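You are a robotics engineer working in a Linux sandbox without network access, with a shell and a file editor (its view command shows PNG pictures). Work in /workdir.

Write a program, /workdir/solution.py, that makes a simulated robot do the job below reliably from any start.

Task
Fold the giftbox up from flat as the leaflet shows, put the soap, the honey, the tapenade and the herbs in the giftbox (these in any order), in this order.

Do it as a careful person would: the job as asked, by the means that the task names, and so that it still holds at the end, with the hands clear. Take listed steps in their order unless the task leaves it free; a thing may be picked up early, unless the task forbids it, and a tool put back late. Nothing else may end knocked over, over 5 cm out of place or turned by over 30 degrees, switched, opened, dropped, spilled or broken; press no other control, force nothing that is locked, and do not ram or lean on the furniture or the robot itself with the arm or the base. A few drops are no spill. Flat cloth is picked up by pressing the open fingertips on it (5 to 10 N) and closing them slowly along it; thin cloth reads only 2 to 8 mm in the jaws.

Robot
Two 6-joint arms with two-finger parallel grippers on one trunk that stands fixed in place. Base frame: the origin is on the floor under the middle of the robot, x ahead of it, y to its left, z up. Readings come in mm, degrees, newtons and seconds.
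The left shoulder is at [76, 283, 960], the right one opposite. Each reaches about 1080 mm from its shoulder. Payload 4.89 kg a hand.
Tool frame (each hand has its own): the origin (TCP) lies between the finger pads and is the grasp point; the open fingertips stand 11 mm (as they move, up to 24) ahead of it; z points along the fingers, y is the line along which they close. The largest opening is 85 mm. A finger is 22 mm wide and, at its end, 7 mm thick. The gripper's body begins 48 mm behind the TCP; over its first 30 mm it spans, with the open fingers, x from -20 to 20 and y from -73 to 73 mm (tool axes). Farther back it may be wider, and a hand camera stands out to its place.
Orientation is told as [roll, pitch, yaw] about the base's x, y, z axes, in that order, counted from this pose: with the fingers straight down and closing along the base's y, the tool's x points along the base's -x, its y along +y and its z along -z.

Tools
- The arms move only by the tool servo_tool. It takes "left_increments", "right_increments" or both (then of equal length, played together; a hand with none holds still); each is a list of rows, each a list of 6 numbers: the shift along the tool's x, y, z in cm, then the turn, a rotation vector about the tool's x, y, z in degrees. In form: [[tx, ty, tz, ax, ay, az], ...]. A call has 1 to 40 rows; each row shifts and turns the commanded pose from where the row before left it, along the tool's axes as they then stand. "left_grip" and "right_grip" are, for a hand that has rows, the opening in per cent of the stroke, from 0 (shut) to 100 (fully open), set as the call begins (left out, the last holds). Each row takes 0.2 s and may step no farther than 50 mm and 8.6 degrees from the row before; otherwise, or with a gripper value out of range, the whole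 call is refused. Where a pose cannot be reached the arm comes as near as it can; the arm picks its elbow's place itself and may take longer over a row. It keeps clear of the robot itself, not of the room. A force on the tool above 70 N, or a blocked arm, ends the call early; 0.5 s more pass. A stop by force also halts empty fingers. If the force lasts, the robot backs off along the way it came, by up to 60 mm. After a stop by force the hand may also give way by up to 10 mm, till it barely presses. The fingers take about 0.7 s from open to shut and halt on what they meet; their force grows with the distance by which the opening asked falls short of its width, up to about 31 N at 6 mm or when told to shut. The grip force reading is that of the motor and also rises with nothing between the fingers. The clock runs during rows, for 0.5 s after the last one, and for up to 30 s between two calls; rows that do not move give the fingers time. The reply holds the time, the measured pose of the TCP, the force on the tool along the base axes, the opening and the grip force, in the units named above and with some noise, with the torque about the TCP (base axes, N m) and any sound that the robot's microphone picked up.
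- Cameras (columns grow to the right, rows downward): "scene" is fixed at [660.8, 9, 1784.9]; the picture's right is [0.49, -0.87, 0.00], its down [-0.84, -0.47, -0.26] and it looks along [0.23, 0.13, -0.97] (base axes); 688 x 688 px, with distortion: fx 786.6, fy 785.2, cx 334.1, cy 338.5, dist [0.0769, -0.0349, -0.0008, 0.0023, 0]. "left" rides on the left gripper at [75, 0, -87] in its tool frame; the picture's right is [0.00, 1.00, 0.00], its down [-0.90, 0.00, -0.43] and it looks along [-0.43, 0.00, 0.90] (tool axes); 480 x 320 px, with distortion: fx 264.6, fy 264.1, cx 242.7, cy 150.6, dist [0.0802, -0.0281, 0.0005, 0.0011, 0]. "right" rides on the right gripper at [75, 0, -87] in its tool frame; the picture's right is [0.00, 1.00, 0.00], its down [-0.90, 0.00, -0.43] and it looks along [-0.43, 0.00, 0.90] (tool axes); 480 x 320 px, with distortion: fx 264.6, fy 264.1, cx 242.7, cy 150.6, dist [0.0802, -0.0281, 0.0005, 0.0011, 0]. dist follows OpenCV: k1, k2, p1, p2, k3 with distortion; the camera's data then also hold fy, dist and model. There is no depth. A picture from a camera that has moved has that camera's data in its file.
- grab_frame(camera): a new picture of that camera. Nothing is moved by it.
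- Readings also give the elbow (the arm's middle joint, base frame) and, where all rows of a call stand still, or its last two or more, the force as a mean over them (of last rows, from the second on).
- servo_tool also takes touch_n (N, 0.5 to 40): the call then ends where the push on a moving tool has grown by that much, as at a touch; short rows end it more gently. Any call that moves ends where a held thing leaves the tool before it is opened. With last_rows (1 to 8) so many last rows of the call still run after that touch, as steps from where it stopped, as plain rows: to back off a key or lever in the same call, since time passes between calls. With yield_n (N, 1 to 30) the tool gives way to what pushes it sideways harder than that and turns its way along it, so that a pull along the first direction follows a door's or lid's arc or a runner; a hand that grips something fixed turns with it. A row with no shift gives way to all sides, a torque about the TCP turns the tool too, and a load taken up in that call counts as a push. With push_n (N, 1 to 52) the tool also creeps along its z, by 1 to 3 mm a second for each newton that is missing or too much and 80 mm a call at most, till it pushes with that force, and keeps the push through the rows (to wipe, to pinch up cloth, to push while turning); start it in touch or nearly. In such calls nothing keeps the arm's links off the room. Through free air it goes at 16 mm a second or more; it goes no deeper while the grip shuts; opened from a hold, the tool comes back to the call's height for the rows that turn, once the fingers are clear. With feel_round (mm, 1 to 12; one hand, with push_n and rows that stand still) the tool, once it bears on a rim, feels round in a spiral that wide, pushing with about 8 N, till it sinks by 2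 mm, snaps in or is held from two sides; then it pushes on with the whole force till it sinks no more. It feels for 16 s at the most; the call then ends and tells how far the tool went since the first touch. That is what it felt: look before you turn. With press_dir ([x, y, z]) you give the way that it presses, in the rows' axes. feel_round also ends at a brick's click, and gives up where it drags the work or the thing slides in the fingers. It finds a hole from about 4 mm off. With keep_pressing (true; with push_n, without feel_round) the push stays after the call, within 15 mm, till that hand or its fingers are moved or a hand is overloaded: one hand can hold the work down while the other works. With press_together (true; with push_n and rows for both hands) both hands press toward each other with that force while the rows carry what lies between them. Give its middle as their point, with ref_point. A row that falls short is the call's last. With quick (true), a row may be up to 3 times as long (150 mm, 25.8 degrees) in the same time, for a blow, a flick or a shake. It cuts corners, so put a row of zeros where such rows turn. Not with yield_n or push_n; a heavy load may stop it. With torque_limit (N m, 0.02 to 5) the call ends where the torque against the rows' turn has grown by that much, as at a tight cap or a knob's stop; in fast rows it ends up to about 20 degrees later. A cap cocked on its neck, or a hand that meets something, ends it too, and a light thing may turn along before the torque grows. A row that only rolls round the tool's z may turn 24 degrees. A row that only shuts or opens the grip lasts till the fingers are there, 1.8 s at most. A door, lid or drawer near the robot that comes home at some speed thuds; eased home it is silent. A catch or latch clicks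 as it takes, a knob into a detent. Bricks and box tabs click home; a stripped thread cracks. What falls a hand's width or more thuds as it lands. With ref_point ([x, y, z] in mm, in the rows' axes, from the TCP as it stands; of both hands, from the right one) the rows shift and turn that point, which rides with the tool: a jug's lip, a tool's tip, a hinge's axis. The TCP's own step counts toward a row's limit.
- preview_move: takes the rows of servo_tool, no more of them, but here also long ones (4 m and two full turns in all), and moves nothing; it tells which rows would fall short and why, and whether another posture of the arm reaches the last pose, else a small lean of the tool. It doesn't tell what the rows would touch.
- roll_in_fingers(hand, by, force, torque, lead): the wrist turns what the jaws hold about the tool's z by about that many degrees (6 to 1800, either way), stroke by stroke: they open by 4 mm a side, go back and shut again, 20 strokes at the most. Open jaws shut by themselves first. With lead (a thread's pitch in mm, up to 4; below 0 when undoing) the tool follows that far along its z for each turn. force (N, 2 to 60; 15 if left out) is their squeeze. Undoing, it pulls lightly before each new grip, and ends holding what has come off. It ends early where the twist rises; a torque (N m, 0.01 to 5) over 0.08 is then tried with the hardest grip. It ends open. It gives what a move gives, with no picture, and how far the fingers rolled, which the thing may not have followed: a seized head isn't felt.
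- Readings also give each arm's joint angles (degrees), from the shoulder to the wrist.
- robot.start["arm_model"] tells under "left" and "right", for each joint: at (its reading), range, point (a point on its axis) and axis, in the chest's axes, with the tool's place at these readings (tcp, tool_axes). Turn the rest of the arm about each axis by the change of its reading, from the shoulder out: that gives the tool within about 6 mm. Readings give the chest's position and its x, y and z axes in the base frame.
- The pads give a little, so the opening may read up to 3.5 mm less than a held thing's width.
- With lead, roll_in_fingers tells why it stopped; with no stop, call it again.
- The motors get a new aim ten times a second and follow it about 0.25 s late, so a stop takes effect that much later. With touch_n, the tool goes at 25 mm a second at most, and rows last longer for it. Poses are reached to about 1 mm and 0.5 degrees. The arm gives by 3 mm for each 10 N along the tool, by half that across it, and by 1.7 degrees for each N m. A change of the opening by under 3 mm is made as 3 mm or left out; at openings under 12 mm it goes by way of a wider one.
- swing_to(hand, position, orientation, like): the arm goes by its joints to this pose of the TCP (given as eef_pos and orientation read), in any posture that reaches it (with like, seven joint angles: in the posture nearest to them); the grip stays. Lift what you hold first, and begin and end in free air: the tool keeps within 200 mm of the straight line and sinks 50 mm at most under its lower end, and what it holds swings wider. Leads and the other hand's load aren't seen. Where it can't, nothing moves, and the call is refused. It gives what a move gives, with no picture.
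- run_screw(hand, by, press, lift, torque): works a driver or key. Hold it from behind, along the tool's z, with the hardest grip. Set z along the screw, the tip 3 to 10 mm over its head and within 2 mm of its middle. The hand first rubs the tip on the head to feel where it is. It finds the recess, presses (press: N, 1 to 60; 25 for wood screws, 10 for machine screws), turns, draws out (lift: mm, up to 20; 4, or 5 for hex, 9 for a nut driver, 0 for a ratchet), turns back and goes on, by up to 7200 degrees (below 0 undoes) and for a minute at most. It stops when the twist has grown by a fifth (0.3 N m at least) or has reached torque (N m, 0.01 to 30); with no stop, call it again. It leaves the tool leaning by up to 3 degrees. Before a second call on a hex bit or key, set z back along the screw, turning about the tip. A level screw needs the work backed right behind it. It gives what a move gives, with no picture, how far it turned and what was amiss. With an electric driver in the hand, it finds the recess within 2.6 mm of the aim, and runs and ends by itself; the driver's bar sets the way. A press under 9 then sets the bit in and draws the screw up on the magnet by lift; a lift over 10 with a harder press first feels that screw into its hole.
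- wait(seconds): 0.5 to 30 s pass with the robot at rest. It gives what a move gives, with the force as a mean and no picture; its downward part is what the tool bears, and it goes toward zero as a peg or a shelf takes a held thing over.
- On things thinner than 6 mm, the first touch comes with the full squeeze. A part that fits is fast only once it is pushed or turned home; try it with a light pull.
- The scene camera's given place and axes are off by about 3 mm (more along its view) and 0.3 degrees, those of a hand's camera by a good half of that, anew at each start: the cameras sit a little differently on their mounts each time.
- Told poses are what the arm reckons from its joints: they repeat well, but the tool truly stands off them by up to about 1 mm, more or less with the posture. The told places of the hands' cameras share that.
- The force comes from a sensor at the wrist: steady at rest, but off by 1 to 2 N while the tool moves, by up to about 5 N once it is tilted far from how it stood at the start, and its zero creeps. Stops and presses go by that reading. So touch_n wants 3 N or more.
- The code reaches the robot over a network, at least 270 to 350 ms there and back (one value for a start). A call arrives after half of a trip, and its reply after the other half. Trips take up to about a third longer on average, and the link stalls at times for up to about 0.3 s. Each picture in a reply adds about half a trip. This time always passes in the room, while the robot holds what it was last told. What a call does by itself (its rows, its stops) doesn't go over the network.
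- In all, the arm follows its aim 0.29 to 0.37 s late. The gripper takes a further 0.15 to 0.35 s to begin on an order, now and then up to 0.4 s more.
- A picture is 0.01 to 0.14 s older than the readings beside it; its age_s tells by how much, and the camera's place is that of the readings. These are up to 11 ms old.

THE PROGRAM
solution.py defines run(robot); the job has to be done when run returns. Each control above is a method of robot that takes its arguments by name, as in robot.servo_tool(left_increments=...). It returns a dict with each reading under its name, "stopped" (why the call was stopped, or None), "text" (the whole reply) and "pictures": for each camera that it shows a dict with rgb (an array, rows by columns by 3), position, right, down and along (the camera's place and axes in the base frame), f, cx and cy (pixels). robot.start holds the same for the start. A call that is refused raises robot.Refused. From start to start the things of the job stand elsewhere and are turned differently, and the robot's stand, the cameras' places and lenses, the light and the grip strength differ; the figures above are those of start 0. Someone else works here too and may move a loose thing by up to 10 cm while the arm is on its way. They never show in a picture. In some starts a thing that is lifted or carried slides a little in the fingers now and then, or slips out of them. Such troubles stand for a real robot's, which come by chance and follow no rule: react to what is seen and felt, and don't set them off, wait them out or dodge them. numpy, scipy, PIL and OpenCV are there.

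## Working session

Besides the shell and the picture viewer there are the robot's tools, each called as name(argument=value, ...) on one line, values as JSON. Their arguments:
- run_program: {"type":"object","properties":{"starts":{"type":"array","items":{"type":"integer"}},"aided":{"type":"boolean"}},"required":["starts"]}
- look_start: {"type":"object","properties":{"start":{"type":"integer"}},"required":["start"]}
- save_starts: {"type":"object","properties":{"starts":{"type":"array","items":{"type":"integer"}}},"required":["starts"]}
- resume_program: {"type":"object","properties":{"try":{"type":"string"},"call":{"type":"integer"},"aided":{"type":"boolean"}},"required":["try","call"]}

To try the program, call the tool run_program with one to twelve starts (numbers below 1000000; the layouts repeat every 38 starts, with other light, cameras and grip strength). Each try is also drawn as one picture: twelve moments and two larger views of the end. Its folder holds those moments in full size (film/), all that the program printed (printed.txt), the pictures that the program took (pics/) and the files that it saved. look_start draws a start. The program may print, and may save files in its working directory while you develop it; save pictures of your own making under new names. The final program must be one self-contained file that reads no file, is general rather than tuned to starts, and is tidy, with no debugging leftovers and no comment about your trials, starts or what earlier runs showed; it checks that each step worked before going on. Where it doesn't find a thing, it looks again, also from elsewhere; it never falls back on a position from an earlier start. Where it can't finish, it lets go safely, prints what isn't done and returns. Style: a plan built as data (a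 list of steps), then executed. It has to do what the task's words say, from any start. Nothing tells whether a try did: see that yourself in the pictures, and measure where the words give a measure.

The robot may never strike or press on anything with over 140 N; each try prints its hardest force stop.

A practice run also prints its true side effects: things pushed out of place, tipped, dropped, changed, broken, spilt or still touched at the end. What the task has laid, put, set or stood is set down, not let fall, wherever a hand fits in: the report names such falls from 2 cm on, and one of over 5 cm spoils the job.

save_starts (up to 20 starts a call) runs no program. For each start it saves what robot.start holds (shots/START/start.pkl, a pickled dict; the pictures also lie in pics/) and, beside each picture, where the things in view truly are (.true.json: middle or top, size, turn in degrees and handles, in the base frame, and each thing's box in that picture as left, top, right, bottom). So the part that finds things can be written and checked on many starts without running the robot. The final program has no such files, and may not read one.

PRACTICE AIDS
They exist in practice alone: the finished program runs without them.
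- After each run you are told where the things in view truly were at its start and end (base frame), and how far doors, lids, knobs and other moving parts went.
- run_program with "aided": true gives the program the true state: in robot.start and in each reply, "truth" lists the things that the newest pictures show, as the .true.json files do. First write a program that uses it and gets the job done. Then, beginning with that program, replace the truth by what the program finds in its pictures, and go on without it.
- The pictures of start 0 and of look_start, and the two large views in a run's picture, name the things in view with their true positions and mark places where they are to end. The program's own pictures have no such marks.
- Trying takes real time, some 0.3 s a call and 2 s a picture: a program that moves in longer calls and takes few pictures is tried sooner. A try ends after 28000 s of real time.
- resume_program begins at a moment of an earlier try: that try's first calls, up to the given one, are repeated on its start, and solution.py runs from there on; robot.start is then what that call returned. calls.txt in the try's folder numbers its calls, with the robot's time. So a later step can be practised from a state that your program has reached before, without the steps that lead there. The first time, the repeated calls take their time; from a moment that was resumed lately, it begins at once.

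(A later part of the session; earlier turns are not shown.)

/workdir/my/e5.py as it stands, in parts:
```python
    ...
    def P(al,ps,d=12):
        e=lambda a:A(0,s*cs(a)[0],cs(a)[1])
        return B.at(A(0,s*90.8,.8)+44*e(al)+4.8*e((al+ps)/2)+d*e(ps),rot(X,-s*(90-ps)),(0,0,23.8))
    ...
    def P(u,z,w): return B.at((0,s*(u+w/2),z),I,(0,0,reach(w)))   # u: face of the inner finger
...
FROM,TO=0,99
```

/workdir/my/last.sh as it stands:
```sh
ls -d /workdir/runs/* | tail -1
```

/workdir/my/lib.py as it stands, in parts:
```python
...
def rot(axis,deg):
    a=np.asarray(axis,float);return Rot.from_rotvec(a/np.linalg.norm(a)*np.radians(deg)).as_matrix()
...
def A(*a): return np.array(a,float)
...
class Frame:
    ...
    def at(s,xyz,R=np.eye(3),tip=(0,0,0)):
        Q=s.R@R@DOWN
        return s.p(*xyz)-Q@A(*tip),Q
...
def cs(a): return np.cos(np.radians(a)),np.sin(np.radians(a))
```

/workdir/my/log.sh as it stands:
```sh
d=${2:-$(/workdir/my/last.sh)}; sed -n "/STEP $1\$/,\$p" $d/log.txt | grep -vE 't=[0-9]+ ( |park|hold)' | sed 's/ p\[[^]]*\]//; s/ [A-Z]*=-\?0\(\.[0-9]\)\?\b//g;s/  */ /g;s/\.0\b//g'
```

run_program(starts=[0], aided=true)

```text
start 0: the program ran to its end; ended at 173 s after 81 calls; force stops 0; side effects: gift is still touched; picture: runs/013_start0/film.png
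truly, at the start (base frame, mm): giftbox middle [806.0, 87.0, 766.0], turned -96.0 degrees; soap middle [1000.0, 225.0, 786.0], turned -74.0 degrees; giftbox inside top [810.0, 87.0, 767.0], turned -96.0 degrees; honey middle [997.0, 335.0, 796.0], turned -89.0 degrees; tapenade middle [986.0, -142.0, 796.0], turned -91.0 degrees; herbs middle [988.0, -32.0, 798.0], turned -91.0 degrees; giftbox left front ear middle [737.0, 210.0, 766.0], turned to 0.0 degrees (shut 90.0, open 0.0); giftbox left inner wall middle [823.0, 248.0, 766.0], turned to 0.0 degrees (shut 90.0, open 0.0); giftbox left wall top middle [820.0, 224.0, 766.0], turned to 0.0 degrees (shut 90.0, open 0.0); giftbox left outer wall middle [818.0, 200.0, 766.0], turned to 0.0 degrees (shut 90.0, open 0.0); giftbox right front ear middle [713.0, -18.0, 766.0], turned to 0.0 degrees (shut 90.0, open 0.0); giftbox front wall middle [723.0, 96.0, 766.0], turned to 0.0 degrees (shut 90.0, open 0.0); giftbox right inner wall middle [789.0, -73.0, 766.0], turned to 0.0 degrees (shut 90.0, open 0.0); giftbox right wall top middle [792.0, -49.0, 766.0], turned to 0.0 degrees (shut 90.0, open 0.0); giftbox left back ear middle [899.0, 193.0, 766.0], turned to 0.0 degrees (shut 90.0, open 0.0); giftbox right outer wall middle [794.0, -25.0, 766.0], turned to 0.0 degrees (shut 90.0, open 0.0)
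truly, at the end (base frame, mm): giftbox middle [689.0, 64.0, 766.0], turned 88.0 degrees; soap middle [1000.0, 225.0, 786.0], turned -74.0 degrees; giftbox inside top [685.0, 64.0, 767.0], turned 88.0 degrees; honey middle [997.0, 335.0, 796.0], turned -89.0 degrees; tapenade middle [986.0, -142.0, 796.0], turned -91.0 degrees; herbs middle [988.0, -32.0, 798.0], turned -91.0 degrees; giftbox left outer wall middle [685.0, -49.0, 766.0], turned to 0.3 degrees (shut 90.0, open 0.0); giftbox right inner wall middle [692.0, 164.0, 815.0], turned to 73.0 degrees (shut 90.0, open 0.0); giftbox back wall middle [623.0, 66.0, 788.0], turned to 76.9 degrees (shut 90.0, open 0.0); giftbox front wall middle [755.0, 62.0, 788.0], turned to 77.4 degrees (shut 90.0, open 0.0); giftbox left wall top middle [684.0, -73.0, 766.0], turned to 0.0 degrees (shut 90.0, open 0.0); giftbox left back ear middle [619.0, -48.0, 786.0], turned to -0.6 degrees (shut 90.0, open 0.0); giftbox left front ear middle [751.0, -53.0, 786.0], turned to -0.3 degrees (shut 90.0, open 0.0); giftbox right wall top middle [693.0, 183.0, 803.0], turned to 27.0 degrees (shut 90.0, open 0.0); giftbox right back ear middle [652.0, 156.0, 792.0], turned to 86.5 degrees (shut 90.0, open 0.0); giftbox right front ear middle [731.0, 153.0, 792.0], turned to 87.5 degrees (shut 90.0, open 0.0)
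truly, parts that move: giftbox left front ear turns from 90 (shut) to 0 (open) degrees: 0 at the start, -10.9 to 0 on the way, -0.3 at the end; giftbox left inner wall turns from 90 (shut) to 0 (open) degrees: 0 at the start, 0 to 0 on the way, 0 at the end; giftbox left wall top turns from 90 (shut) to 0 (open) degrees: 0 at the start, 0 to 0 on the way, 0 at the end; giftbox left outer wall turns from 90 (shut) to 0 (open) degrees: 0 at the start, 0 to 0.3 on the way, 0.3 at the end; giftbox right front ear turns from 90 (shut) to 0 (open) degrees: 0 at the start, -10.9 to 161.1 on the way, 87.5 at the end; giftbox front wall turns from 90 (shut) to 0 (open) degrees: 0 at the start, 0 to 142.8 on the way, 77.4 at the end; giftbox right inner wall turns from 90 (shut) to 0 (open) degrees: 0 at the start, 0 to 126.8 on the way, 73 at the end; giftbox right wall top turns from 90 (shut) to 0 (open) degrees: 0 at the start, 0 to 55.7 on the way, 27 at the end
```

```bash
cd /workdir; my/log.sh 9; grep -B1 'STEP' $(my/last.sh)/log.txt | cut -c1-8 | tr '\n' ' '
```

```text
STEP 9
 BOX [688, 60, 766] 88 0 BW=72.5 FW=72.4 RBE=86.5 RFE=87.5 ROW=42.5
[56] t=134 grip l: e[ 0.8 -0.1 -0.5] F[-0.5 2.2 0.8] w2 (rF[ 1.2 -0.5 12.5]) 
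[57] t=138 pre l: e[1.7 1.2 0.8] F[0.6 2.1 2. ] w2 (rF[ 1.3 -0.2 12.9]) 
 BOX [689, 60, 766] 88 0 BW=72.5 FW=72.4 RBE=86.4 RFE=87.5 RIW=85 ROW=15.4 RWT=12.1
[59] t=141 back l: e[1.1 0.4 0.1] F[1.3 1.6 0.9] w2 (rF[ 1.1 -1. 12.6]) 
 BOX [688, 60, 766] 88 0 BW=72.5 FW=72.4 RBE=86.4 RIW=44.3 ROW=39.4 RWT=1.4
STEP 10
[64] t=151 up l: e[ 0.8 0.2 -0.3] F[-0.4 0.9 0.7] w38.1 (rF[ 0.8 -1. 12.6]) 
 BOX [688, 60, 766] 88 0 BW=72.5 FW=72.4 RBE=89.7 RFE=89.7 RIW=61 ROW=89.9 RWT=4.9
[66] t=154 over l: e[ 0.7 -0.9 1.5] F[-2.1 0.5 4.9] w38.8 (rF[ 1.5 -1.1 12. ]) 
 BOX [688, 60, 766] 88 0 BW=73.1 FW=73.1 RBE=90.7 RFE=90.6 RIW=86.1 ROW=90.5 RWT=5.2
[68] t=156 down l: e[ 0.8 -1.9 4.8] F[-1.7 -3.4 10.3] w40.5 (rF[ 1.2 -0.6 12.2]) 
 BOX [688, 60, 766] 88 0 BW=74.9 FW=74.9 RBE=89.6 RFE=89.6 RIW=98.3 ROW=90 RWT=7.4
[70] t=159 down l: e[ 0.7 -1.1 7.2] F[-3.4 1.1 16.6] w29.2 (rF[ 1.8 -0.8 12.3]) 
 BOX [688, 60, 766] 88 0 BW=77.3 FW=77.3 RBE=90.9 RFE=90.9 RIW=107.8 ROW=90.7 RWT=15
[72] t=162 down l: e[ 0.9 -1.5 6.5] F[-2.6 -2.4 13.6] w20.7 (rF[ 1.6 -0.6 12.1]) 
 BOX [688, 60, 766] 88 0 BW=79.6 FW=79.6 RBE=89.5 RFE=89.5 RIW=115.5 ROW=89.6 RWT=27
[74] t=166 down l: e[ 1.2 -0.8 3.1] F[-1.2 -1.5 7.8] w8.8 (rF[ 1.5 -0.9 12.4]) 
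 BOX [688, 60, 766] 88 0 BW=82.5 FW=82.5 RBE=89.7 RFE=89.7 RIW=118.8 ROW=89.9 RWT=55.7
[76] t=168 pinch l: e[0. 0. 0.] F[0.7 0.4 1. ] w6.1 (rF[ 1.6 -0.6 1.7]) stopped in row 3 (left hand): the held thing left the tool; the commanded pose is now the measured one
 BOX [688, 60, 766] 88 0 BW=83.1 FW=83.1 RBE=89.9 RFE=90 RIW=126.5 ROW=90.6 RWT=52.9
 BOX [689, 64, 766] 88 0 BW=76.9 FW=77.4 RBE=86.5 RFE=87.5 RIW=73 RWT=27
   BOX [ STEP 0 [2] t=2  STEP 1 --    BOX [ STEP 2 -- [17] t=3 STEP 3 -- [24] t=5 STEP 4 -- [33] t=8 STEP 5 [34] t=8 STEP 6 -- [37] t=9 STEP 7 --    BOX [ STEP 8 --    BOX [ STEP 9 --    BOX [ STEP 10 
```

```bash
cd /workdir && ls && cat my/lib.py && cat my/e5.py && cat my/log.sh my/last.sh
```

```text
my
pics
runs
shots
solution.py
start0
import numpy as np, cv2, time
from scipy.spatial.transform import Rotation as Rot
np.set_printoptions(precision=1,suppress=True,linewidth=200)
import builtins
def print(*a):
    with open('log.txt','a') as f: builtins.print(*a,file=f)
DOWN=np.diag([-1.,1.,-1.])
def rot(axis,deg):
    a=np.asarray(axis,float);return Rot.from_rotvec(a/np.linalg.norm(a)*np.radians(deg)).as_matrix()
X,Y,Z=np.eye(3)
def A(*a): return np.array(a,float)
class Rig:
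    def __init__(s,robot):
        s.r=robot;s.truth={};s.cmd={};s.take(robot.start)
        for h in ('left','right'): s.cmd[h]=s.pose(h)
        s.n=0
    def take(s,o):
        if 'left_eef_pos' in o or 'right_eef_pos' in o: s.o={**getattr(s,'o',{}),**o}
        t=o.get('truth')
        if t:
            if isinstance(t,dict): t=t.get('things',t)
            s.fresh={x['name'] for x in t}
            for x in t: s.truth[x['name']]=x
        return o
    def pose(s,h):
        return A(*s.o[h+'_eef_pos']),Rot.from_euler('xyz',s.o[h+'_orientation'],degrees=True).as_matrix()@DOWN
    def force(s,h): return A(*s.o[h+'_force'])
    def go(s,left=None,right=None,step=40,turn=8,lg=None,rg=None,settle=0,tag='',**kw):
        way={h:(w if isinstance(w,list) else [w]) for h,w in (('left',left),('right',right)) if w is not None}
        n=max(map(len,way.values()))
        cur={h:s.cmd[h] for h in way};path={h:[] for h in way}
        for i in range(n):
            nx={h:way[h][min(i,len(way[h])-1)] for h in way}
            rv={h:Rot.from_matrix(cur[h][1].T@nx[h][1]).as_rotvec() for h in way}
            k=max(1,int(np.ceil(max(max(np.linalg.norm(nx[h][0]-cur[h][0])/step,np.degrees(np.linalg.norm(rv[h]))/turn) for h in way)-1e-6)))
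            for h in way:
                for j in range(1,k+1):
                    path[h].append((cur[h][0]+(nx[h][0]-cur[h][0])*j/k,cur[h][1]@Rot.from_rotvec(rv[h]*j/k).as_matrix()))
            cur=nx
        for h in way: path[h]+=[path[h][-1]]*settle
        N=len(path[h])
        for a in range(0,N,40):
            args=dict(kw);first={}
            for h in way:
                p,R=s.cmd[h];rows=[];first[h]=s.cmd[h]
                for q,Q in path[h][a:a+40]:
                    rows.append([*map(float,R.T@(q-p)/10),*map(float,Rot.from_matrix(R.T@Q).as_rotvec(degrees=True))]);p,R=q,Q
                args[h+'_increments']=rows
                g=lg if h=='left' else rg
                if g is not None: args[h+'_grip']=float(np.clip(g/0.85,0,100))
                s.cmd[h]=(p,R)
            o=s.take(s.r.servo_tool(**args));s.n+=1
            if o['stopped'] or 'push_n' in kw:
                for h in way: s.sync(h,[first[h]]+path[h][a:a+40],'row\'s line' in (o['stopped'] or ''))
            extra=[l for l in o['text'].splitlines() if not l.startswith(('t:','left_','right_','chest','left joints','right joints','stopped in row'))]
            if extra: print('   TEXT',extra)
            for h in way:
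                if np.linalg.norm(s.pose(h)[0]-s.cmd[h][0])>5+.7*np.linalg.norm(s.force(h)):
                    print('LOST',h,s.pose(h)[0],s.cmd[h][0]);raise RuntimeError('lost')
            if o['stopped']: break
        print(f"[{s.n}] t={o['t']:.0f} {tag}",*[f"{h[0]}: p{s.pose(h)[0]} e{s.pose(h)[0]-s.cmd[h][0]} F{s.force(h)} w{o[h+'_grip_width']}" for h in way],*[f"({h[0]}F{s.force(h)})" for h in s.cmd if h not in way],(o['stopped'] or '').replace('the force on the tool changed by as much as was asked; the commanded pose now lies on the row\'s line, as far along as the tool got','touch'),*[f'{k}={o[k]}' for k in o if 'sound' in k or 'heard' in k])
        return o
    def sync(s,h,path,online):
        p,R=s.pose(h)
        if not online: s.cmd[h]=(p,R);return
        best=None
        for (a,Ra),(b,Rb) in zip(path,path[1:]):
            d=b-a;t=np.clip((p-a)@d/max(d@d,1e-9),0,1);e=np.linalg.norm(a+t*d-p)
            if best is None or e<best[0]: best=(e,a+t*d,Ra@Rot.from_rotvec(t*Rot.from_matrix(Ra.T@Rb).as_rotvec()).as_matrix())
        s.cmd[h]=best[1:]
    def by(s,h,d,**kw):
        p,R=s.cmd[h];return s.go(**{h:(p+d,R)},**kw)
    def look(s,cam='scene'):
        o=s.take(s.r.grab_frame(camera=cam));s.n+=1
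        return o['pictures'][cam]
    def state(s,cams=('scene',)):
        fr=set()
        for c in cams: s.look(c);fr|=s.fresh
        g=s.truth['giftbox']
        print('   BOX',g['centre'],g['yaw'],g['tilt'],'' if 'giftbox' in fr else '(old)',' '.join(''.join(w[0] for w in n.split()[1:]).upper()+'=%g'%t['now'] for n,t in sorted(s.truth.items()) if 'now' in t and n in fr))
    def box(s):
        g=s.truth['giftbox'];yaw=(g['yaw']%180)-90
        return Frame(A(g['centre'][0],g['centre'][1],765),yaw)
class Frame:
    """x: across the box, away from the robot; y: along it, to the left"""
    def __init__(s,o,yaw): s.o=o;s.yaw=yaw;s.R=rot(Z,yaw)
    def p(s,x,y,z): return s.o+s.R@A(x,y,z)
    def at(s,xyz,R=np.eye(3),tip=(0,0,0)):
        Q=s.R@R@DOWN
        return s.p(*xyz)-Q@A(*tip),Q
def reach(w): return np.interp(w,[0,20,40,60,85],[23.8,23.8,22.4,18.8,11.9])
def corners(w=0): return np.array([[x,y*(w/2+7),reach(w)] for x in (-11,11) for y in (-1,1)])
def against(B,point,n,R,gap=.8):
    """fingertips touch the plane through point (box frame), standing on the side that n points to"""
    Q=R@DOWN;c=corners()@Q.T;mid=c.mean(0)
    off=-((c-mid)@n).min()+gap
    return B.at(np.asarray(point)+off*n,R,(0,0,23.8))
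def cs(a): return np.cos(np.radians(a)),np.sin(np.radians(a))
HAND={1:'left',-1:'right'}
def mv(g,s,way,w=None,**kw):
    return g.go(**{HAND[s]:way,'lg' if s>0 else 'rg':w},**kw)
def park(g,B,s,w=None):
    p,R=g.cmd[HAND[s]]
    mv(g,s,[(A(p[0],p[1],max(p[2],765+130)),R),(A(B.o[0]-30,B.o[1]+s*270,765+200),DOWN)],w,step=48,tag='park')
def hold(g,B,s,xy,R,tip):
    mv(g,s,[B.at((*xy,110),R,tip),B.at((*xy,7),R,tip)],0,step=48)
    g.by(HAND[s],-12*Z,touch_n=4,step=2);g.by(HAND[s],-6*Z,settle=2,tag='hold')
def slide(g,E):
    B=g.box()
    mv(g,-1,[B.at((0,0,80),tip=(0,0,19)),B.at((0,0,8),tip=(0,0,19))],60)
    g.by('right',-12*Z,touch_n=4,step=2);g.by('right',-5*Z,settle=2)
    z=g.cmd['right'][0][2]-765
    g.go(right=E.at((33,0,z)),step=10,turn=3,settle=2)
    g.by('right',60*Z)
    g.state(('right',))
def wall(g,top=149):
    B=g.box()
    RR=rot(Y,-35)@rot(Z,90);tip=(0,-7,24)
    mv(g,-1,[B.at((-125,0,80),RR,tip),B.at((-115,0,-22),RR,tip)],0)
    hold(g,B,1,(20,20),rot(X,-40),(0,7,24))
    def arc(a):
        c,s=cs(a)
        if a<55: return B.at((-61-44.3*c+8,0,44.3*s-11.5),RR,tip)
        return against(B,(-61-29*c,0,.8+29*s),A(-s,0,-c),RR)
    g.go(right=[B.at((-97,0,-22),RR,tip)]+[arc(x) for x in np.linspace(0,top,13)],step=15,settle=3,tag='wall')
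    g.state(('right',))
    g.go(right=[arc(x) for x in np.linspace(top,55,6)]+[B.at((-110,0,40),RR,tip)],step=20)
    g.state(('right',))
    park(g,B,1)
def turn(g,E):
    B=g.box();R=rot(Z,90)
    mv(g,-1,[B.at((-110,0,90),R,(0,0,24)),B.at((-63,0,70),R,(0,0,24)),B.at((-61,0,15),R,(0,0,24))],40)
    mv(g,-1,B.at((-61,0,15),R,(0,0,24)),0,settle=4,tag='pinch')
    o=E.p(40,0,0);way=[]
    for t in np.linspace(0,1,25):
        F=Frame(B.o+(o-B.o)*t,B.yaw+(E.yaw-180-B.yaw)*t);way.append(F.at((-61,0,15.5),R,(0,0,24)))
    mv(g,-1,way,settle=2,tag='turn')
    mv(g,-1,way[-1],40,settle=3)
    g.by('right',80*Z);print(o,E.yaw)
    g.state(('right',))
    mv(g,-1,g.box().at((0,0,130)))
def hold_end(g,B,s): hold(g,B,-s,(0,-s*40),rot(X,s*35)@rot(Z,-s*90),(-11,0,24))
def ears(g,s,top=160,a=78):
    B=g.box();ca,sa=cs(a)
    for f in (1,-1):
        nin=A(-f*sa,0,ca);up=A(f*ca,0,sa);H=A(f*61,s*88.5,.8)
        def arc(e,gap=.8,dz=0):
            c,sn=cs(e);p=H+up*22+36*(c*s*Y+sn*nin);n=sn*s*Y-c*nin;n[2]=0;p[2]=16+dz
            return against(B,p,n/np.linalg.norm(n),np.eye(3),gap)
        mv(g,s,[arc(0,16,70),arc(0,16)],0)
        mv(g,s,[arc(e) for e in np.linspace(0,top,13)],settle=2,tag='ear')
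        g.state((HAND[s],))
        mv(g,s,[arc(e) for e in np.linspace(top,70,7)]+[arc(70,3,70)])
        g.state((HAND[s],))
def lift(g,s):
    B=g.box();R=rot(Y,-45)@rot(Z,-s*90);tip=(-11,s*7,10)
    def arc(a,dx=0,dz=0):
        c,sn=cs(a);return B.at((-62+dx,s*(91+33*c+.8*sn),33*sn+dz),R,tip)
    mv(g,s,[arc(0,-30,90),arc(0,-25,-10),arc(0,0,-10)],0)
    mv(g,s,[arc(a) for a in np.linspace(0,85,10)],settle=2,tag='lift')
    g.state((HAND[s],HAND[-s]))
    mv(g,s,[arc(a) for a in np.linspace(85,30,5)]+[arc(30,-30),arc(30,-30,120)])
    g.state((HAND[s],))
def precrease(g,s):
    B=g.box()
    def P(al,ps,d=12):
        e=lambda a:A(0,s*cs(a)[0],cs(a)[1])
        return B.at(A(0,s*90.8,.8)+44*e(al)+4.8*e((al+ps)/2)+d*e(ps),rot(X,-s*(90-ps)),(0,0,23.8))
    mv(g,s,[P(45,45,70),P(45,45)],40)
    g.state((HAND[s],))
    mv(g,s,P(45,45),0,settle=4,tag='grip')
    mv(g,s,[P(45-33*t,45+67*t) for t in np.linspace(0,1,12)],settle=2,tag='pre')
    g.state((HAND[s],))
    mv(g,s,[P(12+28*t,112-22*t) for t in np.linspace(0,1,5)],settle=2,tag='back')
    mv(g,s,P(40,90),38,settle=3)
    mv(g,s,P(40,90,70))
    g.state((HAND[s],))
def tuck(g,s):
    B=g.box();I=np.eye(3)
    def P(u,z,w): return B.at((0,s*(u+w/2),z),I,(0,0,reach(w)))   # u: face of the inner finger
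    w=38
    mv(g,s,[P(155,105,w),P(150,58,w)],w)
    mv(g,s,[P(125,64,w),P(105,69,w),P(85,70,w),P(68,64,w)],step=10,settle=2,tag='up')
    g.state((HAND[s],))
    mv(g,s,[P(62,56,w),P(60,48,w)],step=5,settle=2,tag='over')
    g.state((HAND[s],))
    for u,z,w in ((58,36,38),(64,28,28),(74,22,18),(84,17,8)):
        mv(g,s,P(u,z,w),w,step=4,settle=2,tag='down')
        g.state((HAND[s],))
    mv(g,s,P(88.4,15,0),0,settle=5,tag='pinch')
    g.state((HAND[s],HAND[-s]))
    mv(g,s,P(88.4,15,0),25,settle=3)
    g.by(HAND[s],90*Z)
    g.state((HAND[s],))
def run(robot):
    g=Rig(robot);g.state();B=g.box();E=Frame(A(646.1,60,765),-1.3)
    steps=[lambda:park(g,B,1),lambda:slide(g,E),lambda:wall(g),lambda:turn(g,E),lambda:wall(g),lambda:park(g,g.box(),-1),
       lambda:hold_end(g,g.box(),1),lambda:ears(g,1),lambda:lift(g,1),lambda:precrease(g,1),lambda:tuck(g,1)]
    for i,f in enumerate(steps):
        if FROM<=i<=TO: print('STEP',i);f()
FROM,TO=0,99
d=${2:-$(/workdir/my/last.sh)}; sed -n "/STEP $1\$/,\$p" $d/log.txt | grep -vE 't=[0-9]+ ( |park|hold)' | sed 's/ p\[[^]]*\]//; s/ [A-Z]*=-\?0\(\.[0-9]\)\?\b//g;s/  */ /g;s/\.0\b//g'
ls -d /workdir/runs/* | tail -1
```

```bash
cd /workdir && cat my/vis0.py && cat my/util.py && cat my/arm.py && cat my/mont.py
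```

```text
def project(p,P):
    d=np.asarray(P,float)-np.asarray(p['position'])
    z=d@np.asarray(p['along']);x=d@np.asarray(p['right'])/z;y=d@np.asarray(p['down'])/z
    k1,k2,p1,p2,k3=p['dist'];r=x*x+y*y;g=1+k1*r+k2*r*r+k3*r**3
    q=np.stack([p['cx']+p['f']*(x*g+2*p1*x*y+p2*(r+2*x*x)),p['cy']+p['fy']*(y*g+p1*(r+2*y*y)+2*p2*x*y)],-1)
    q[(z<10)|(r>2)]=-99
    return q
def sample(p,P,img=None):
    q=project(p,P).astype(np.float32)
    img=p['rgb'].astype(np.float32) if img is None else img
    return cv2.remap(img,q[...,0],q[...,1],cv2.INTER_LINEAR,borderMode=cv2.BORDER_CONSTANT,borderValue=(np.nan,)*4)
def find_edge(p,c,z):
    best=None
    xs=np.arange(-330,-40,2.);ys=np.arange(-400,401,8.)
    for yaw in np.arange(-8,8.1,.4):
        F=Frame(A(c[0],c[1],z),yaw)
        P=F.o+xs[:,None,None]*F.R[:,0]+ys[None,:,None]*F.R[:,1]
        im=np.log(sample(p,P)+8)
        f=im[...,0]+im[...,1]-im[...,2]
        d=np.minimum(f[3:-3]-f[1:-5],f[6:]-f[:-6])
        ok=np.isfinite(d)
        sc=np.where(ok,np.clip(d,-.3,.3),0).sum(1)/np.maximum(ok.sum(1),40)
        i=sc.argmax()
        if best is None or sc[i]>best[0]: best=(sc[i],Frame(F.p(xs[i+2],0,0),yaw))
    return best
import cv2,numpy as np,json,pickle
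def load(s):
    T={}
    for c in ('scene','left','right'):
        for t in json.load(open(f'/workdir/shots/{s}/pics/000_{c}.true.json'))['things']: T[t['name']]=t
    return pickle.load(open(f'/workdir/shots/{s}/start.pkl','rb')),T
def project(p,P):
    d=np.asarray(P,float)-np.asarray(p['position'])
    z=d@np.asarray(p['along']);x=d@np.asarray(p['right'])/z;y=d@np.asarray(p['down'])/z
    k1,k2,p1,p2,k3=p['dist'];r=x*x+y*y;g=1+k1*r+k2*r*r+k3*r**3
    return np.stack([p['cx']+p['f']*(x*g+2*p1*x*y+p2*(r+2*x*x)),p['cy']+p['fy']*(y*g+p1*(r+2*y*y)+2*p2*x*y)],-1)
def rect(p,c,yaw,hu,hv,res,z):
    u,v=np.meshgrid(np.arange(-hu,hu+1e-6,res),np.arange(hv,-hv-1e-6,-res))
    a=np.radians(yaw)
    P=np.stack([c[0]+u*np.cos(a)-v*np.sin(a),c[1]+u*np.sin(a)+v*np.cos(a),u*0+z],-1)
    q=project(p,P).astype(np.float32)
    return cv2.remap(np.ascontiguousarray(p['rgb']),q[...,0],q[...,1],cv2.INTER_CUBIC)
def loadpic(path):
    p=json.load(open(path.replace('.png','.json')));p['rgb']=cv2.imread(path)[...,::-1].copy()
    for k in ('position','right','down','along','dist'): p[k]=np.array(p[k],float)
    return p
from lib import *
import pickle
from scipy.optimize import least_squares
M=pickle.load(open('/workdir/shots/0/start.pkl','rb'))['arm_model']
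J=[0,1,3,4,5,6]
def fk(h,q):
    m=M[h];R=np.eye(3);t=np.zeros(3);pts=[]
    for j,a in zip(J,q):
        p=A(*m['point'][j]);pts.append(R@p+t+960*Z)
        r=rot(m['axis'][j],a-m['at'][j]);t=t+R@(p-r@p);R=R@r
    return R@A(*m['tcp'])+t+960*Z,R@np.array(m['tool_axes']).T,pts
def ik(h,pose,q0=None):
    q0=np.array([M[h]['at'][j] for j in J]) if q0 is None else q0
    def f(q):
        p,R,_=fk(h,q);return np.r_[p-pose[0],200*Rot.from_matrix(R.T@pose[1]).as_rotvec()]
    r=least_squares(f,q0,bounds=np.array([M[h]['range'][j] for j in J]).T)
    return r.x,np.linalg.norm(r.fun)
def segs(h,pose):
    q,e=ik(h,pose);p,R,P=fk(h,q)
    return {'fore':(P[2],P[3]),'w1':(P[3],P[4]),'w2':(P[4],P[5]),'w3':(P[5],p-142*R[:,2]),'hand':(p-142*R[:,2],p-60*R[:,2]),'cam':(p+R@A(75,0,-87),)*2},q,e
def clear(L,Rr,n=4):
    a,qa,ea=segs('left',L);b,qb,eb=segs('right',Rr);out=[];t=np.linspace(0,1,25)[:,None]
    for i,(p,q) in a.items():
        for j,(r,s) in b.items():
            out.append((round(np.linalg.norm((p+t*(q-p))[:,None]-(r+t*(s-r))[None],axis=2).min()),i+'-'+j))
    return ' '.join('%s:%d'%(n_,d) for d,n_ in sorted(out)[:n])+' | qL%s qR%s err %.0f %.0f'%(qa.round().astype(int),qb.round().astype(int),ea,eb)
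if __name__=='__main__':
    RL=rot(X,-40);RR=rot(Y,-35)@rot(Z,90)
    for o,yaw in (((718,114),-2),((668,18),-3),((714,52),1),((727,91),-3)):
        B=Frame(A(*o,765),yaw)
        print(clear(B.at((20,20,0),RL,(0,7,24)),B.at((-97,0,-22),RR,(0,-7,24))))
        print(clear(B.at((20,20,0),RL,(0,7,24)),B.at((-35,0,15),RR,(0,-7,24))))
    B=Frame(A(806,87,765),-6)
    print(clear(B.at((40,20,0),RL,(0,7,24)),B.at((-39,0,23),tip=(-11,0,24))))
import sys,cv2,numpy as np
out,cols,w=sys.argv[1],int(sys.argv[2]),int(sys.argv[3]);fs=sys.argv[4:]
ims=[]
for f in fs:
    im=cv2.imread(f);im=cv2.resize(im,(w,int(w*im.shape[0]/im.shape[1])),interpolation=cv2.INTER_AREA if w<im.shape[1] else cv2.INTER_CUBIC)
    cv2.putText(im,f.split('/')[-1][:-4],(3,14),0,.5,(255,255,255),1);ims.append(im)
rows=[]
for i in range(0,len(ims),cols):
    r=ims[i:i+cols];H=max(x.shape[0] for x in r)
    r=[np.pad(x,((0,H-x.shape[0]),(0,0),(0,0))) for x in r]+[np.zeros((H,w,3),np.uint8)]*(cols-len(r))
    rows.append(np.hstack(r))
cv2.imwrite(out,np.vstack(rows))
```

```bash
cd /workdir && my/log.sh 8 && ls runs/013_start0 runs/013_start0/pics | head -100 && ls start0 start0/pics pics | head -40
```

```text
STEP 8
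[49] t=121 lift l: e[ 1.3 0.7 -1.1] F[-0.3 1.4 1.7] w0 (rF[ 1.4 -0.7 12.3]) 
 BOX [688, 60, 766] 88 0 BW=72.5 FW=72.4 RBE=87.1 ROW=82.9
 BOX [688, 60, 766] 88 0 BW=72.5 FW=72.4 RBE=86.5 RFE=87.5
STEP 9
 BOX [688, 60, 766] 88 0 BW=72.5 FW=72.4 RBE=86.5 RFE=87.5 ROW=42.5
[56] t=134 grip l: e[ 0.8 -0.1 -0.5] F[-0.5 2.2 0.8] w2 (rF[ 1.2 -0.5 12.5]) 
[57] t=138 pre l: e[1.7 1.2 0.8] F[0.6 2.1 2. ] w2 (rF[ 1.3 -0.2 12.9]) 
 BOX [689, 60, 766] 88 0 BW=72.5 FW=72.4 RBE=86.4 RFE=87.5 RIW=85 ROW=15.4 RWT=12.1
[59] t=141 back l: e[1.1 0.4 0.1] F[1.3 1.6 0.9] w2 (rF[ 1.1 -1. 12.6]) 
 BOX [688, 60, 766] 88 0 BW=72.5 FW=72.4 RBE=86.4 RIW=44.3 ROW=39.4 RWT=1.4
STEP 10
[64] t=151 up l: e[ 0.8 0.2 -0.3] F[-0.4 0.9 0.7] w38.1 (rF[ 0.8 -1. 12.6]) 
 BOX [688, 60, 766] 88 0 BW=72.5 FW=72.4 RBE=89.7 RFE=89.7 RIW=61 ROW=89.9 RWT=4.9
[66] t=154 over l: e[ 0.7 -0.9 1.5] F[-2.1 0.5 4.9] w38.8 (rF[ 1.5 -1.1 12. ]) 
 BOX [688, 60, 766] 88 0 BW=73.1 FW=73.1 RBE=90.7 RFE=90.6 RIW=86.1 ROW=90.5 RWT=5.2
[68] t=156 down l: e[ 0.8 -1.9 4.8] F[-1.7 -3.4 10.3] w40.5 (rF[ 1.2 -0.6 12.2]) 
 BOX [688, 60, 766] 88 0 BW=74.9 FW=74.9 RBE=89.6 RFE=89.6 RIW=98.3 ROW=90 RWT=7.4
[70] t=159 down l: e[ 0.7 -1.1 7.2] F[-3.4 1.1 16.6] w29.2 (rF[ 1.8 -0.8 12.3]) 
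 BOX [688, 60, 766] 88 0 BW=77.3 FW=77.3 RBE=90.9 RFE=90.9 RIW=107.8 ROW=90.7 RWT=15
[72] t=162 down l: e[ 0.9 -1.5 6.5] F[-2.6 -2.4 13.6] w20.7 (rF[ 1.6 -0.6 12.1]) 
 BOX [688, 60, 766] 88 0 BW=79.6 FW=79.6 RBE=89.5 RFE=89.5 RIW=115.5 ROW=89.6 RWT=27
[74] t=166 down l: e[ 1.2 -0.8 3.1] F[-1.2 -1.5 7.8] w8.8 (rF[ 1.5 -0.9 12.4]) 
 BOX [688, 60, 766] 88 0 BW=82.5 FW=82.5 RBE=89.7 RFE=89.7 RIW=118.8 ROW=89.9 RWT=55.7
[76] t=168 pinch l: e[0. 0. 0.] F[0.7 0.4 1. ] w6.1 (rF[ 1.6 -0.6 1.7]) stopped in row 3 (left hand): the held thing left the tool; the commanded pose is now the measured one
 BOX [688, 60, 766] 88 0 BW=83.1 FW=83.1 RBE=89.9 RFE=90 RIW=126.5 ROW=90.6 RWT=52.9
 BOX [689, 64, 766] 88 0 BW=76.9 FW=77.4 RBE=86.5 RFE=87.5 RIW=73 RWT=27
runs/013_start0:
calls.txt
film
film.png
log.txt
pics
printed.txt
solution.py

runs/013_start0/pics:
000_left.json
000_left.png
000_right.json
000_right.png
000_scene.json
000_scene.png
001_scene.json
001_scene.png
010_right.json
010_right.png
018_right.json
018_right.png
021_right.json
021_right.png
031_right.json
031_right.png
041_right.json
041_right.png
043_right.json
043_right.png
054_left.json
054_left.png
057_left.json
057_left.png
061_left.json
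061_left.png
063_left.json
063_left.png
067_left.json
067_left.png
068_right.json
068_right.png
071_left.json
071_left.png
073_left.json
073_left.png
077_left.json
077_left.png
082_left.json
082_left.png
086_left.json
086_left.png
088_left.json
088_left.png
090_left.json
090_left.png
093_left.json
093_left.png
095_left.json
095_left.png
097_left.json
097_left.png
100_left.json
100_left.png
101_right.json
101_right.png
104_left.json
104_left.png
pics:

start0:
pics

start0/pics:
000_left.json
000_left.png
000_right.json
000_right.png
000_scene.json
000_scene.png
```

View /workdir/start0/pics/000_scene.png

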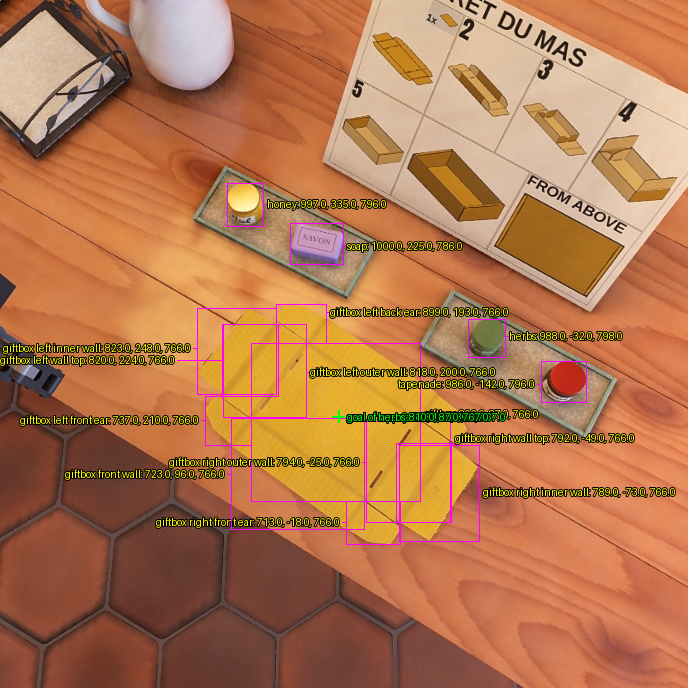

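```bash
cd /workdir && P=runs/013_start0/pics && python3 my/mont.py /tmp/m.png 3 480 $P/082_left.png $P/086_left.png $P/088_left.png $P/090_left.png $P/093_left.png $P/095_left.png $P/097_left.png $P/100_left.png $P/101_right.png
```

```text
(no output)
```

View /tmp/m.png

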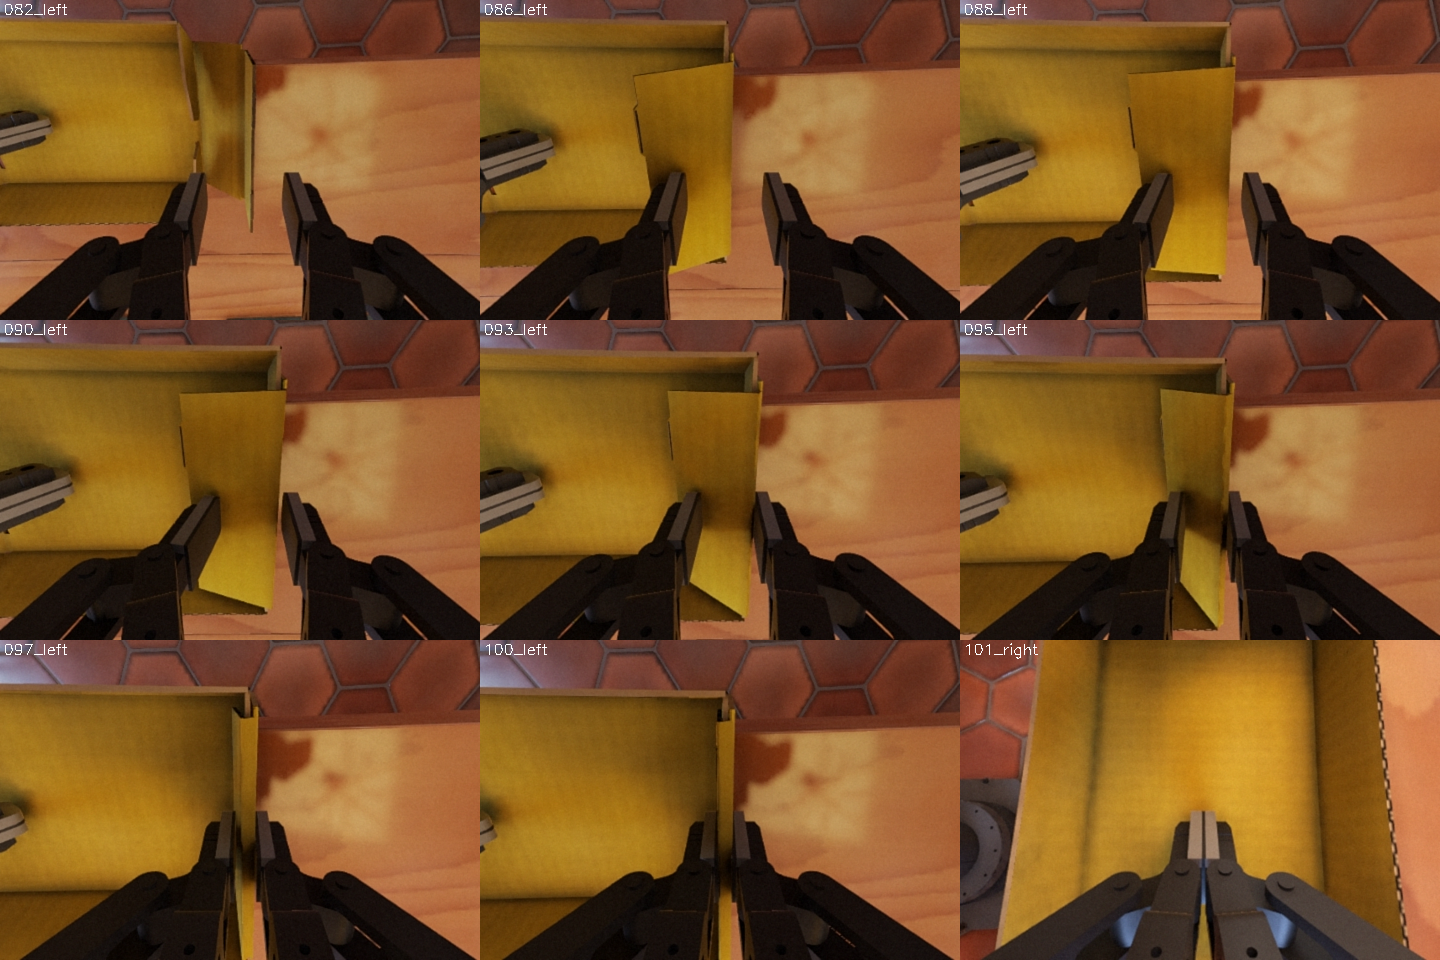

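```bash
cd /workdir && sed -n 50,58p runs/013_start0/calls.txt | cut -c1-150 && python3 - <<'E'
s=open('my/e5.py').read()
s=s.replace("""    def P(al,ps,d=12):
        e=lambda a:A(0,s*cs(a)[0],cs(a)[1])
        return B.at(A(0,s*90.8,.8)+44*e(al)+4.8*e((al+ps)/2)+d*e(ps),rot(X,-s*(90-ps)),(0,0,23.8))""","""    def P(al,ps,d=12,sh=0):
        e=lambda a:A(0,s*cs(a)[0],cs(a)[1])
        return B.at(A(0,s*(90.8-sh),.8)+44*e(al)+(4.8+d)*e(ps),rot(X,-s*(90-ps)),(0,0,23.8))""")
s=s.replace("[P(45-33*t,45+67*t) for t","[P(45-33*t,45+72*t,sh=4*min(1,3*t)) for t")
s=s.replace("[P(12+28*t,112-22*t) for t","[P(12+28*t,117-22*t,sh=4-2*t) for t").replace("P(40,90),38","P(40,95,sh=2),38").replace("P(40,90,70)","P(40,95,70)")
s=s.replace("FROM,TO=0,99","FROM,TO=9,99")
open('my/e5.py','w').write(s)
E
cat my/lib.py my/vis0.py my/e5.py > solution.py
```

```text
50 121.8 s grab_frame
51 122.3 s grab_frame
52 125.3 s servo_tool
53 125.8 s grab_frame
54 130.4 s servo_tool
55 130.8 s grab_frame
56 133.7 s servo_tool
57 137.6 s servo_tool
58 138.0 s grab_frame
```

resume_program(try="013_start0", call=53, aided=true)

```text
start 0: the program ran to its end; ended at 174 s after 29 calls; force stops 0; side effects: gift is still touched; picture: runs/014_start0/film.png
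truly, at the start (base frame, mm): giftbox middle [806.0, 87.0, 766.0], turned -96.0 degrees; soap middle [1000.0, 225.0, 786.0], turned -74.0 degrees; giftbox inside top [810.0, 87.0, 767.0], turned -96.0 degrees; honey middle [997.0, 335.0, 796.0], turned -89.0 degrees; tapenade middle [986.0, -142.0, 796.0], turned -91.0 degrees; herbs middle [988.0, -32.0, 798.0], turned -91.0 degrees; giftbox left front ear middle [737.0, 210.0, 766.0], turned to 0.0 degrees (shut 90.0, open 0.0); giftbox left inner wall middle [823.0, 248.0, 766.0], turned to 0.0 degrees (shut 90.0, open 0.0); giftbox left wall top middle [820.0, 224.0, 766.0], turned to 0.0 degrees (shut 90.0, open 0.0); giftbox left outer wall middle [818.0, 200.0, 766.0], turned to 0.0 degrees (shut 90.0, open 0.0); giftbox right front ear middle [713.0, -18.0, 766.0], turned to 0.0 degrees (shut 90.0, open 0.0); giftbox front wall middle [723.0, 96.0, 766.0], turned to 0.0 degrees (shut 90.0, open 0.0); giftbox right inner wall middle [789.0, -73.0, 766.0], turned to 0.0 degrees (shut 90.0, open 0.0); giftbox right wall top middle [792.0, -49.0, 766.0], turned to 0.0 degrees (shut 90.0, open 0.0); giftbox left back ear middle [899.0, 193.0, 766.0], turned to 0.0 degrees (shut 90.0, open 0.0); giftbox right outer wall middle [794.0, -25.0, 766.0], turned to 0.0 degrees (shut 90.0, open 0.0)
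truly, at the end (base frame, mm): giftbox middle [690.0, 61.0, 766.0], turned 88.0 degrees; soap middle [1000.0, 225.0, 786.0], turned -74.0 degrees; giftbox inside top [686.0, 61.0, 767.0], turned 88.0 degrees; honey middle [997.0, 335.0, 796.0], turned -89.0 degrees; tapenade middle [986.0, -142.0, 796.0], turned -91.0 degrees; herbs middle [988.0, -32.0, 798.0], turned -91.0 degrees; giftbox left outer wall middle [686.0, -52.0, 766.0], turned to 0.1 degrees (shut 90.0, open 0.0); giftbox right inner wall middle [693.0, 160.0, 818.0], turned to 64.4 degrees (shut 90.0, open 0.0); giftbox back wall middle [624.0, 63.0, 788.0], turned to 76.9 degrees (shut 90.0, open 0.0); giftbox front wall middle [756.0, 58.0, 788.0], turned to 77.4 degrees (shut 90.0, open 0.0); giftbox left back ear middle [620.0, -52.0, 786.0], turned to -0.6 degrees (shut 90.0, open 0.0); giftbox right wall top middle [694.0, 178.0, 804.0], turned to 29.4 degrees (shut 90.0, open 0.0); giftbox left wall top middle [685.0, -77.0, 766.0], turned to 0.0 degrees (shut 90.0, open 0.0); giftbox left front ear middle [752.0, -56.0, 786.0], turned to -0.3 degrees (shut 90.0, open 0.0); giftbox right back ear middle [653.0, 152.0, 792.0], turned to 86.5 degrees (shut 90.0, open 0.0); giftbox right front ear middle [733.0, 149.0, 792.0], turned to 87.5 degrees (shut 90.0, open 0.0)
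truly, parts that move: giftbox left front ear turns from 90 (shut) to 0 (open) degrees: 0 at the start, -10.9 to 0 on the way, -0.3 at the end; giftbox left inner wall turns from 90 (shut) to 0 (open) degrees: 0 at the start, 0 to 0 on the way, 0 at the end; giftbox left wall top turns from 90 (shut) to 0 (open) degrees: 0 at the start, 0 to 0 on the way, 0 at the end; giftbox left outer wall turns from 90 (shut) to 0 (open) degrees: 0 at the start, 0 to 0.3 on the way, 0.1 at the end; giftbox right front ear turns from 90 (shut) to 0 (open) degrees: 0 at the start, -10.9 to 161.1 on the way, 87.5 at the end; giftbox front wall turns from 90 (shut) to 0 (open) degrees: 0 at the start, 0 to 142.8 on the way, 77.4 at the end; giftbox right inner wall turns from 90 (shut) to 0 (open) degrees: 0 at the start, -0.8 to 113.4 on the way, 64.4 at the end; giftbox right wall top turns from 90 (shut) to 0 (open) degrees: 0 at the start, 0 to 100.8 on the way, 29.4 at the end
```

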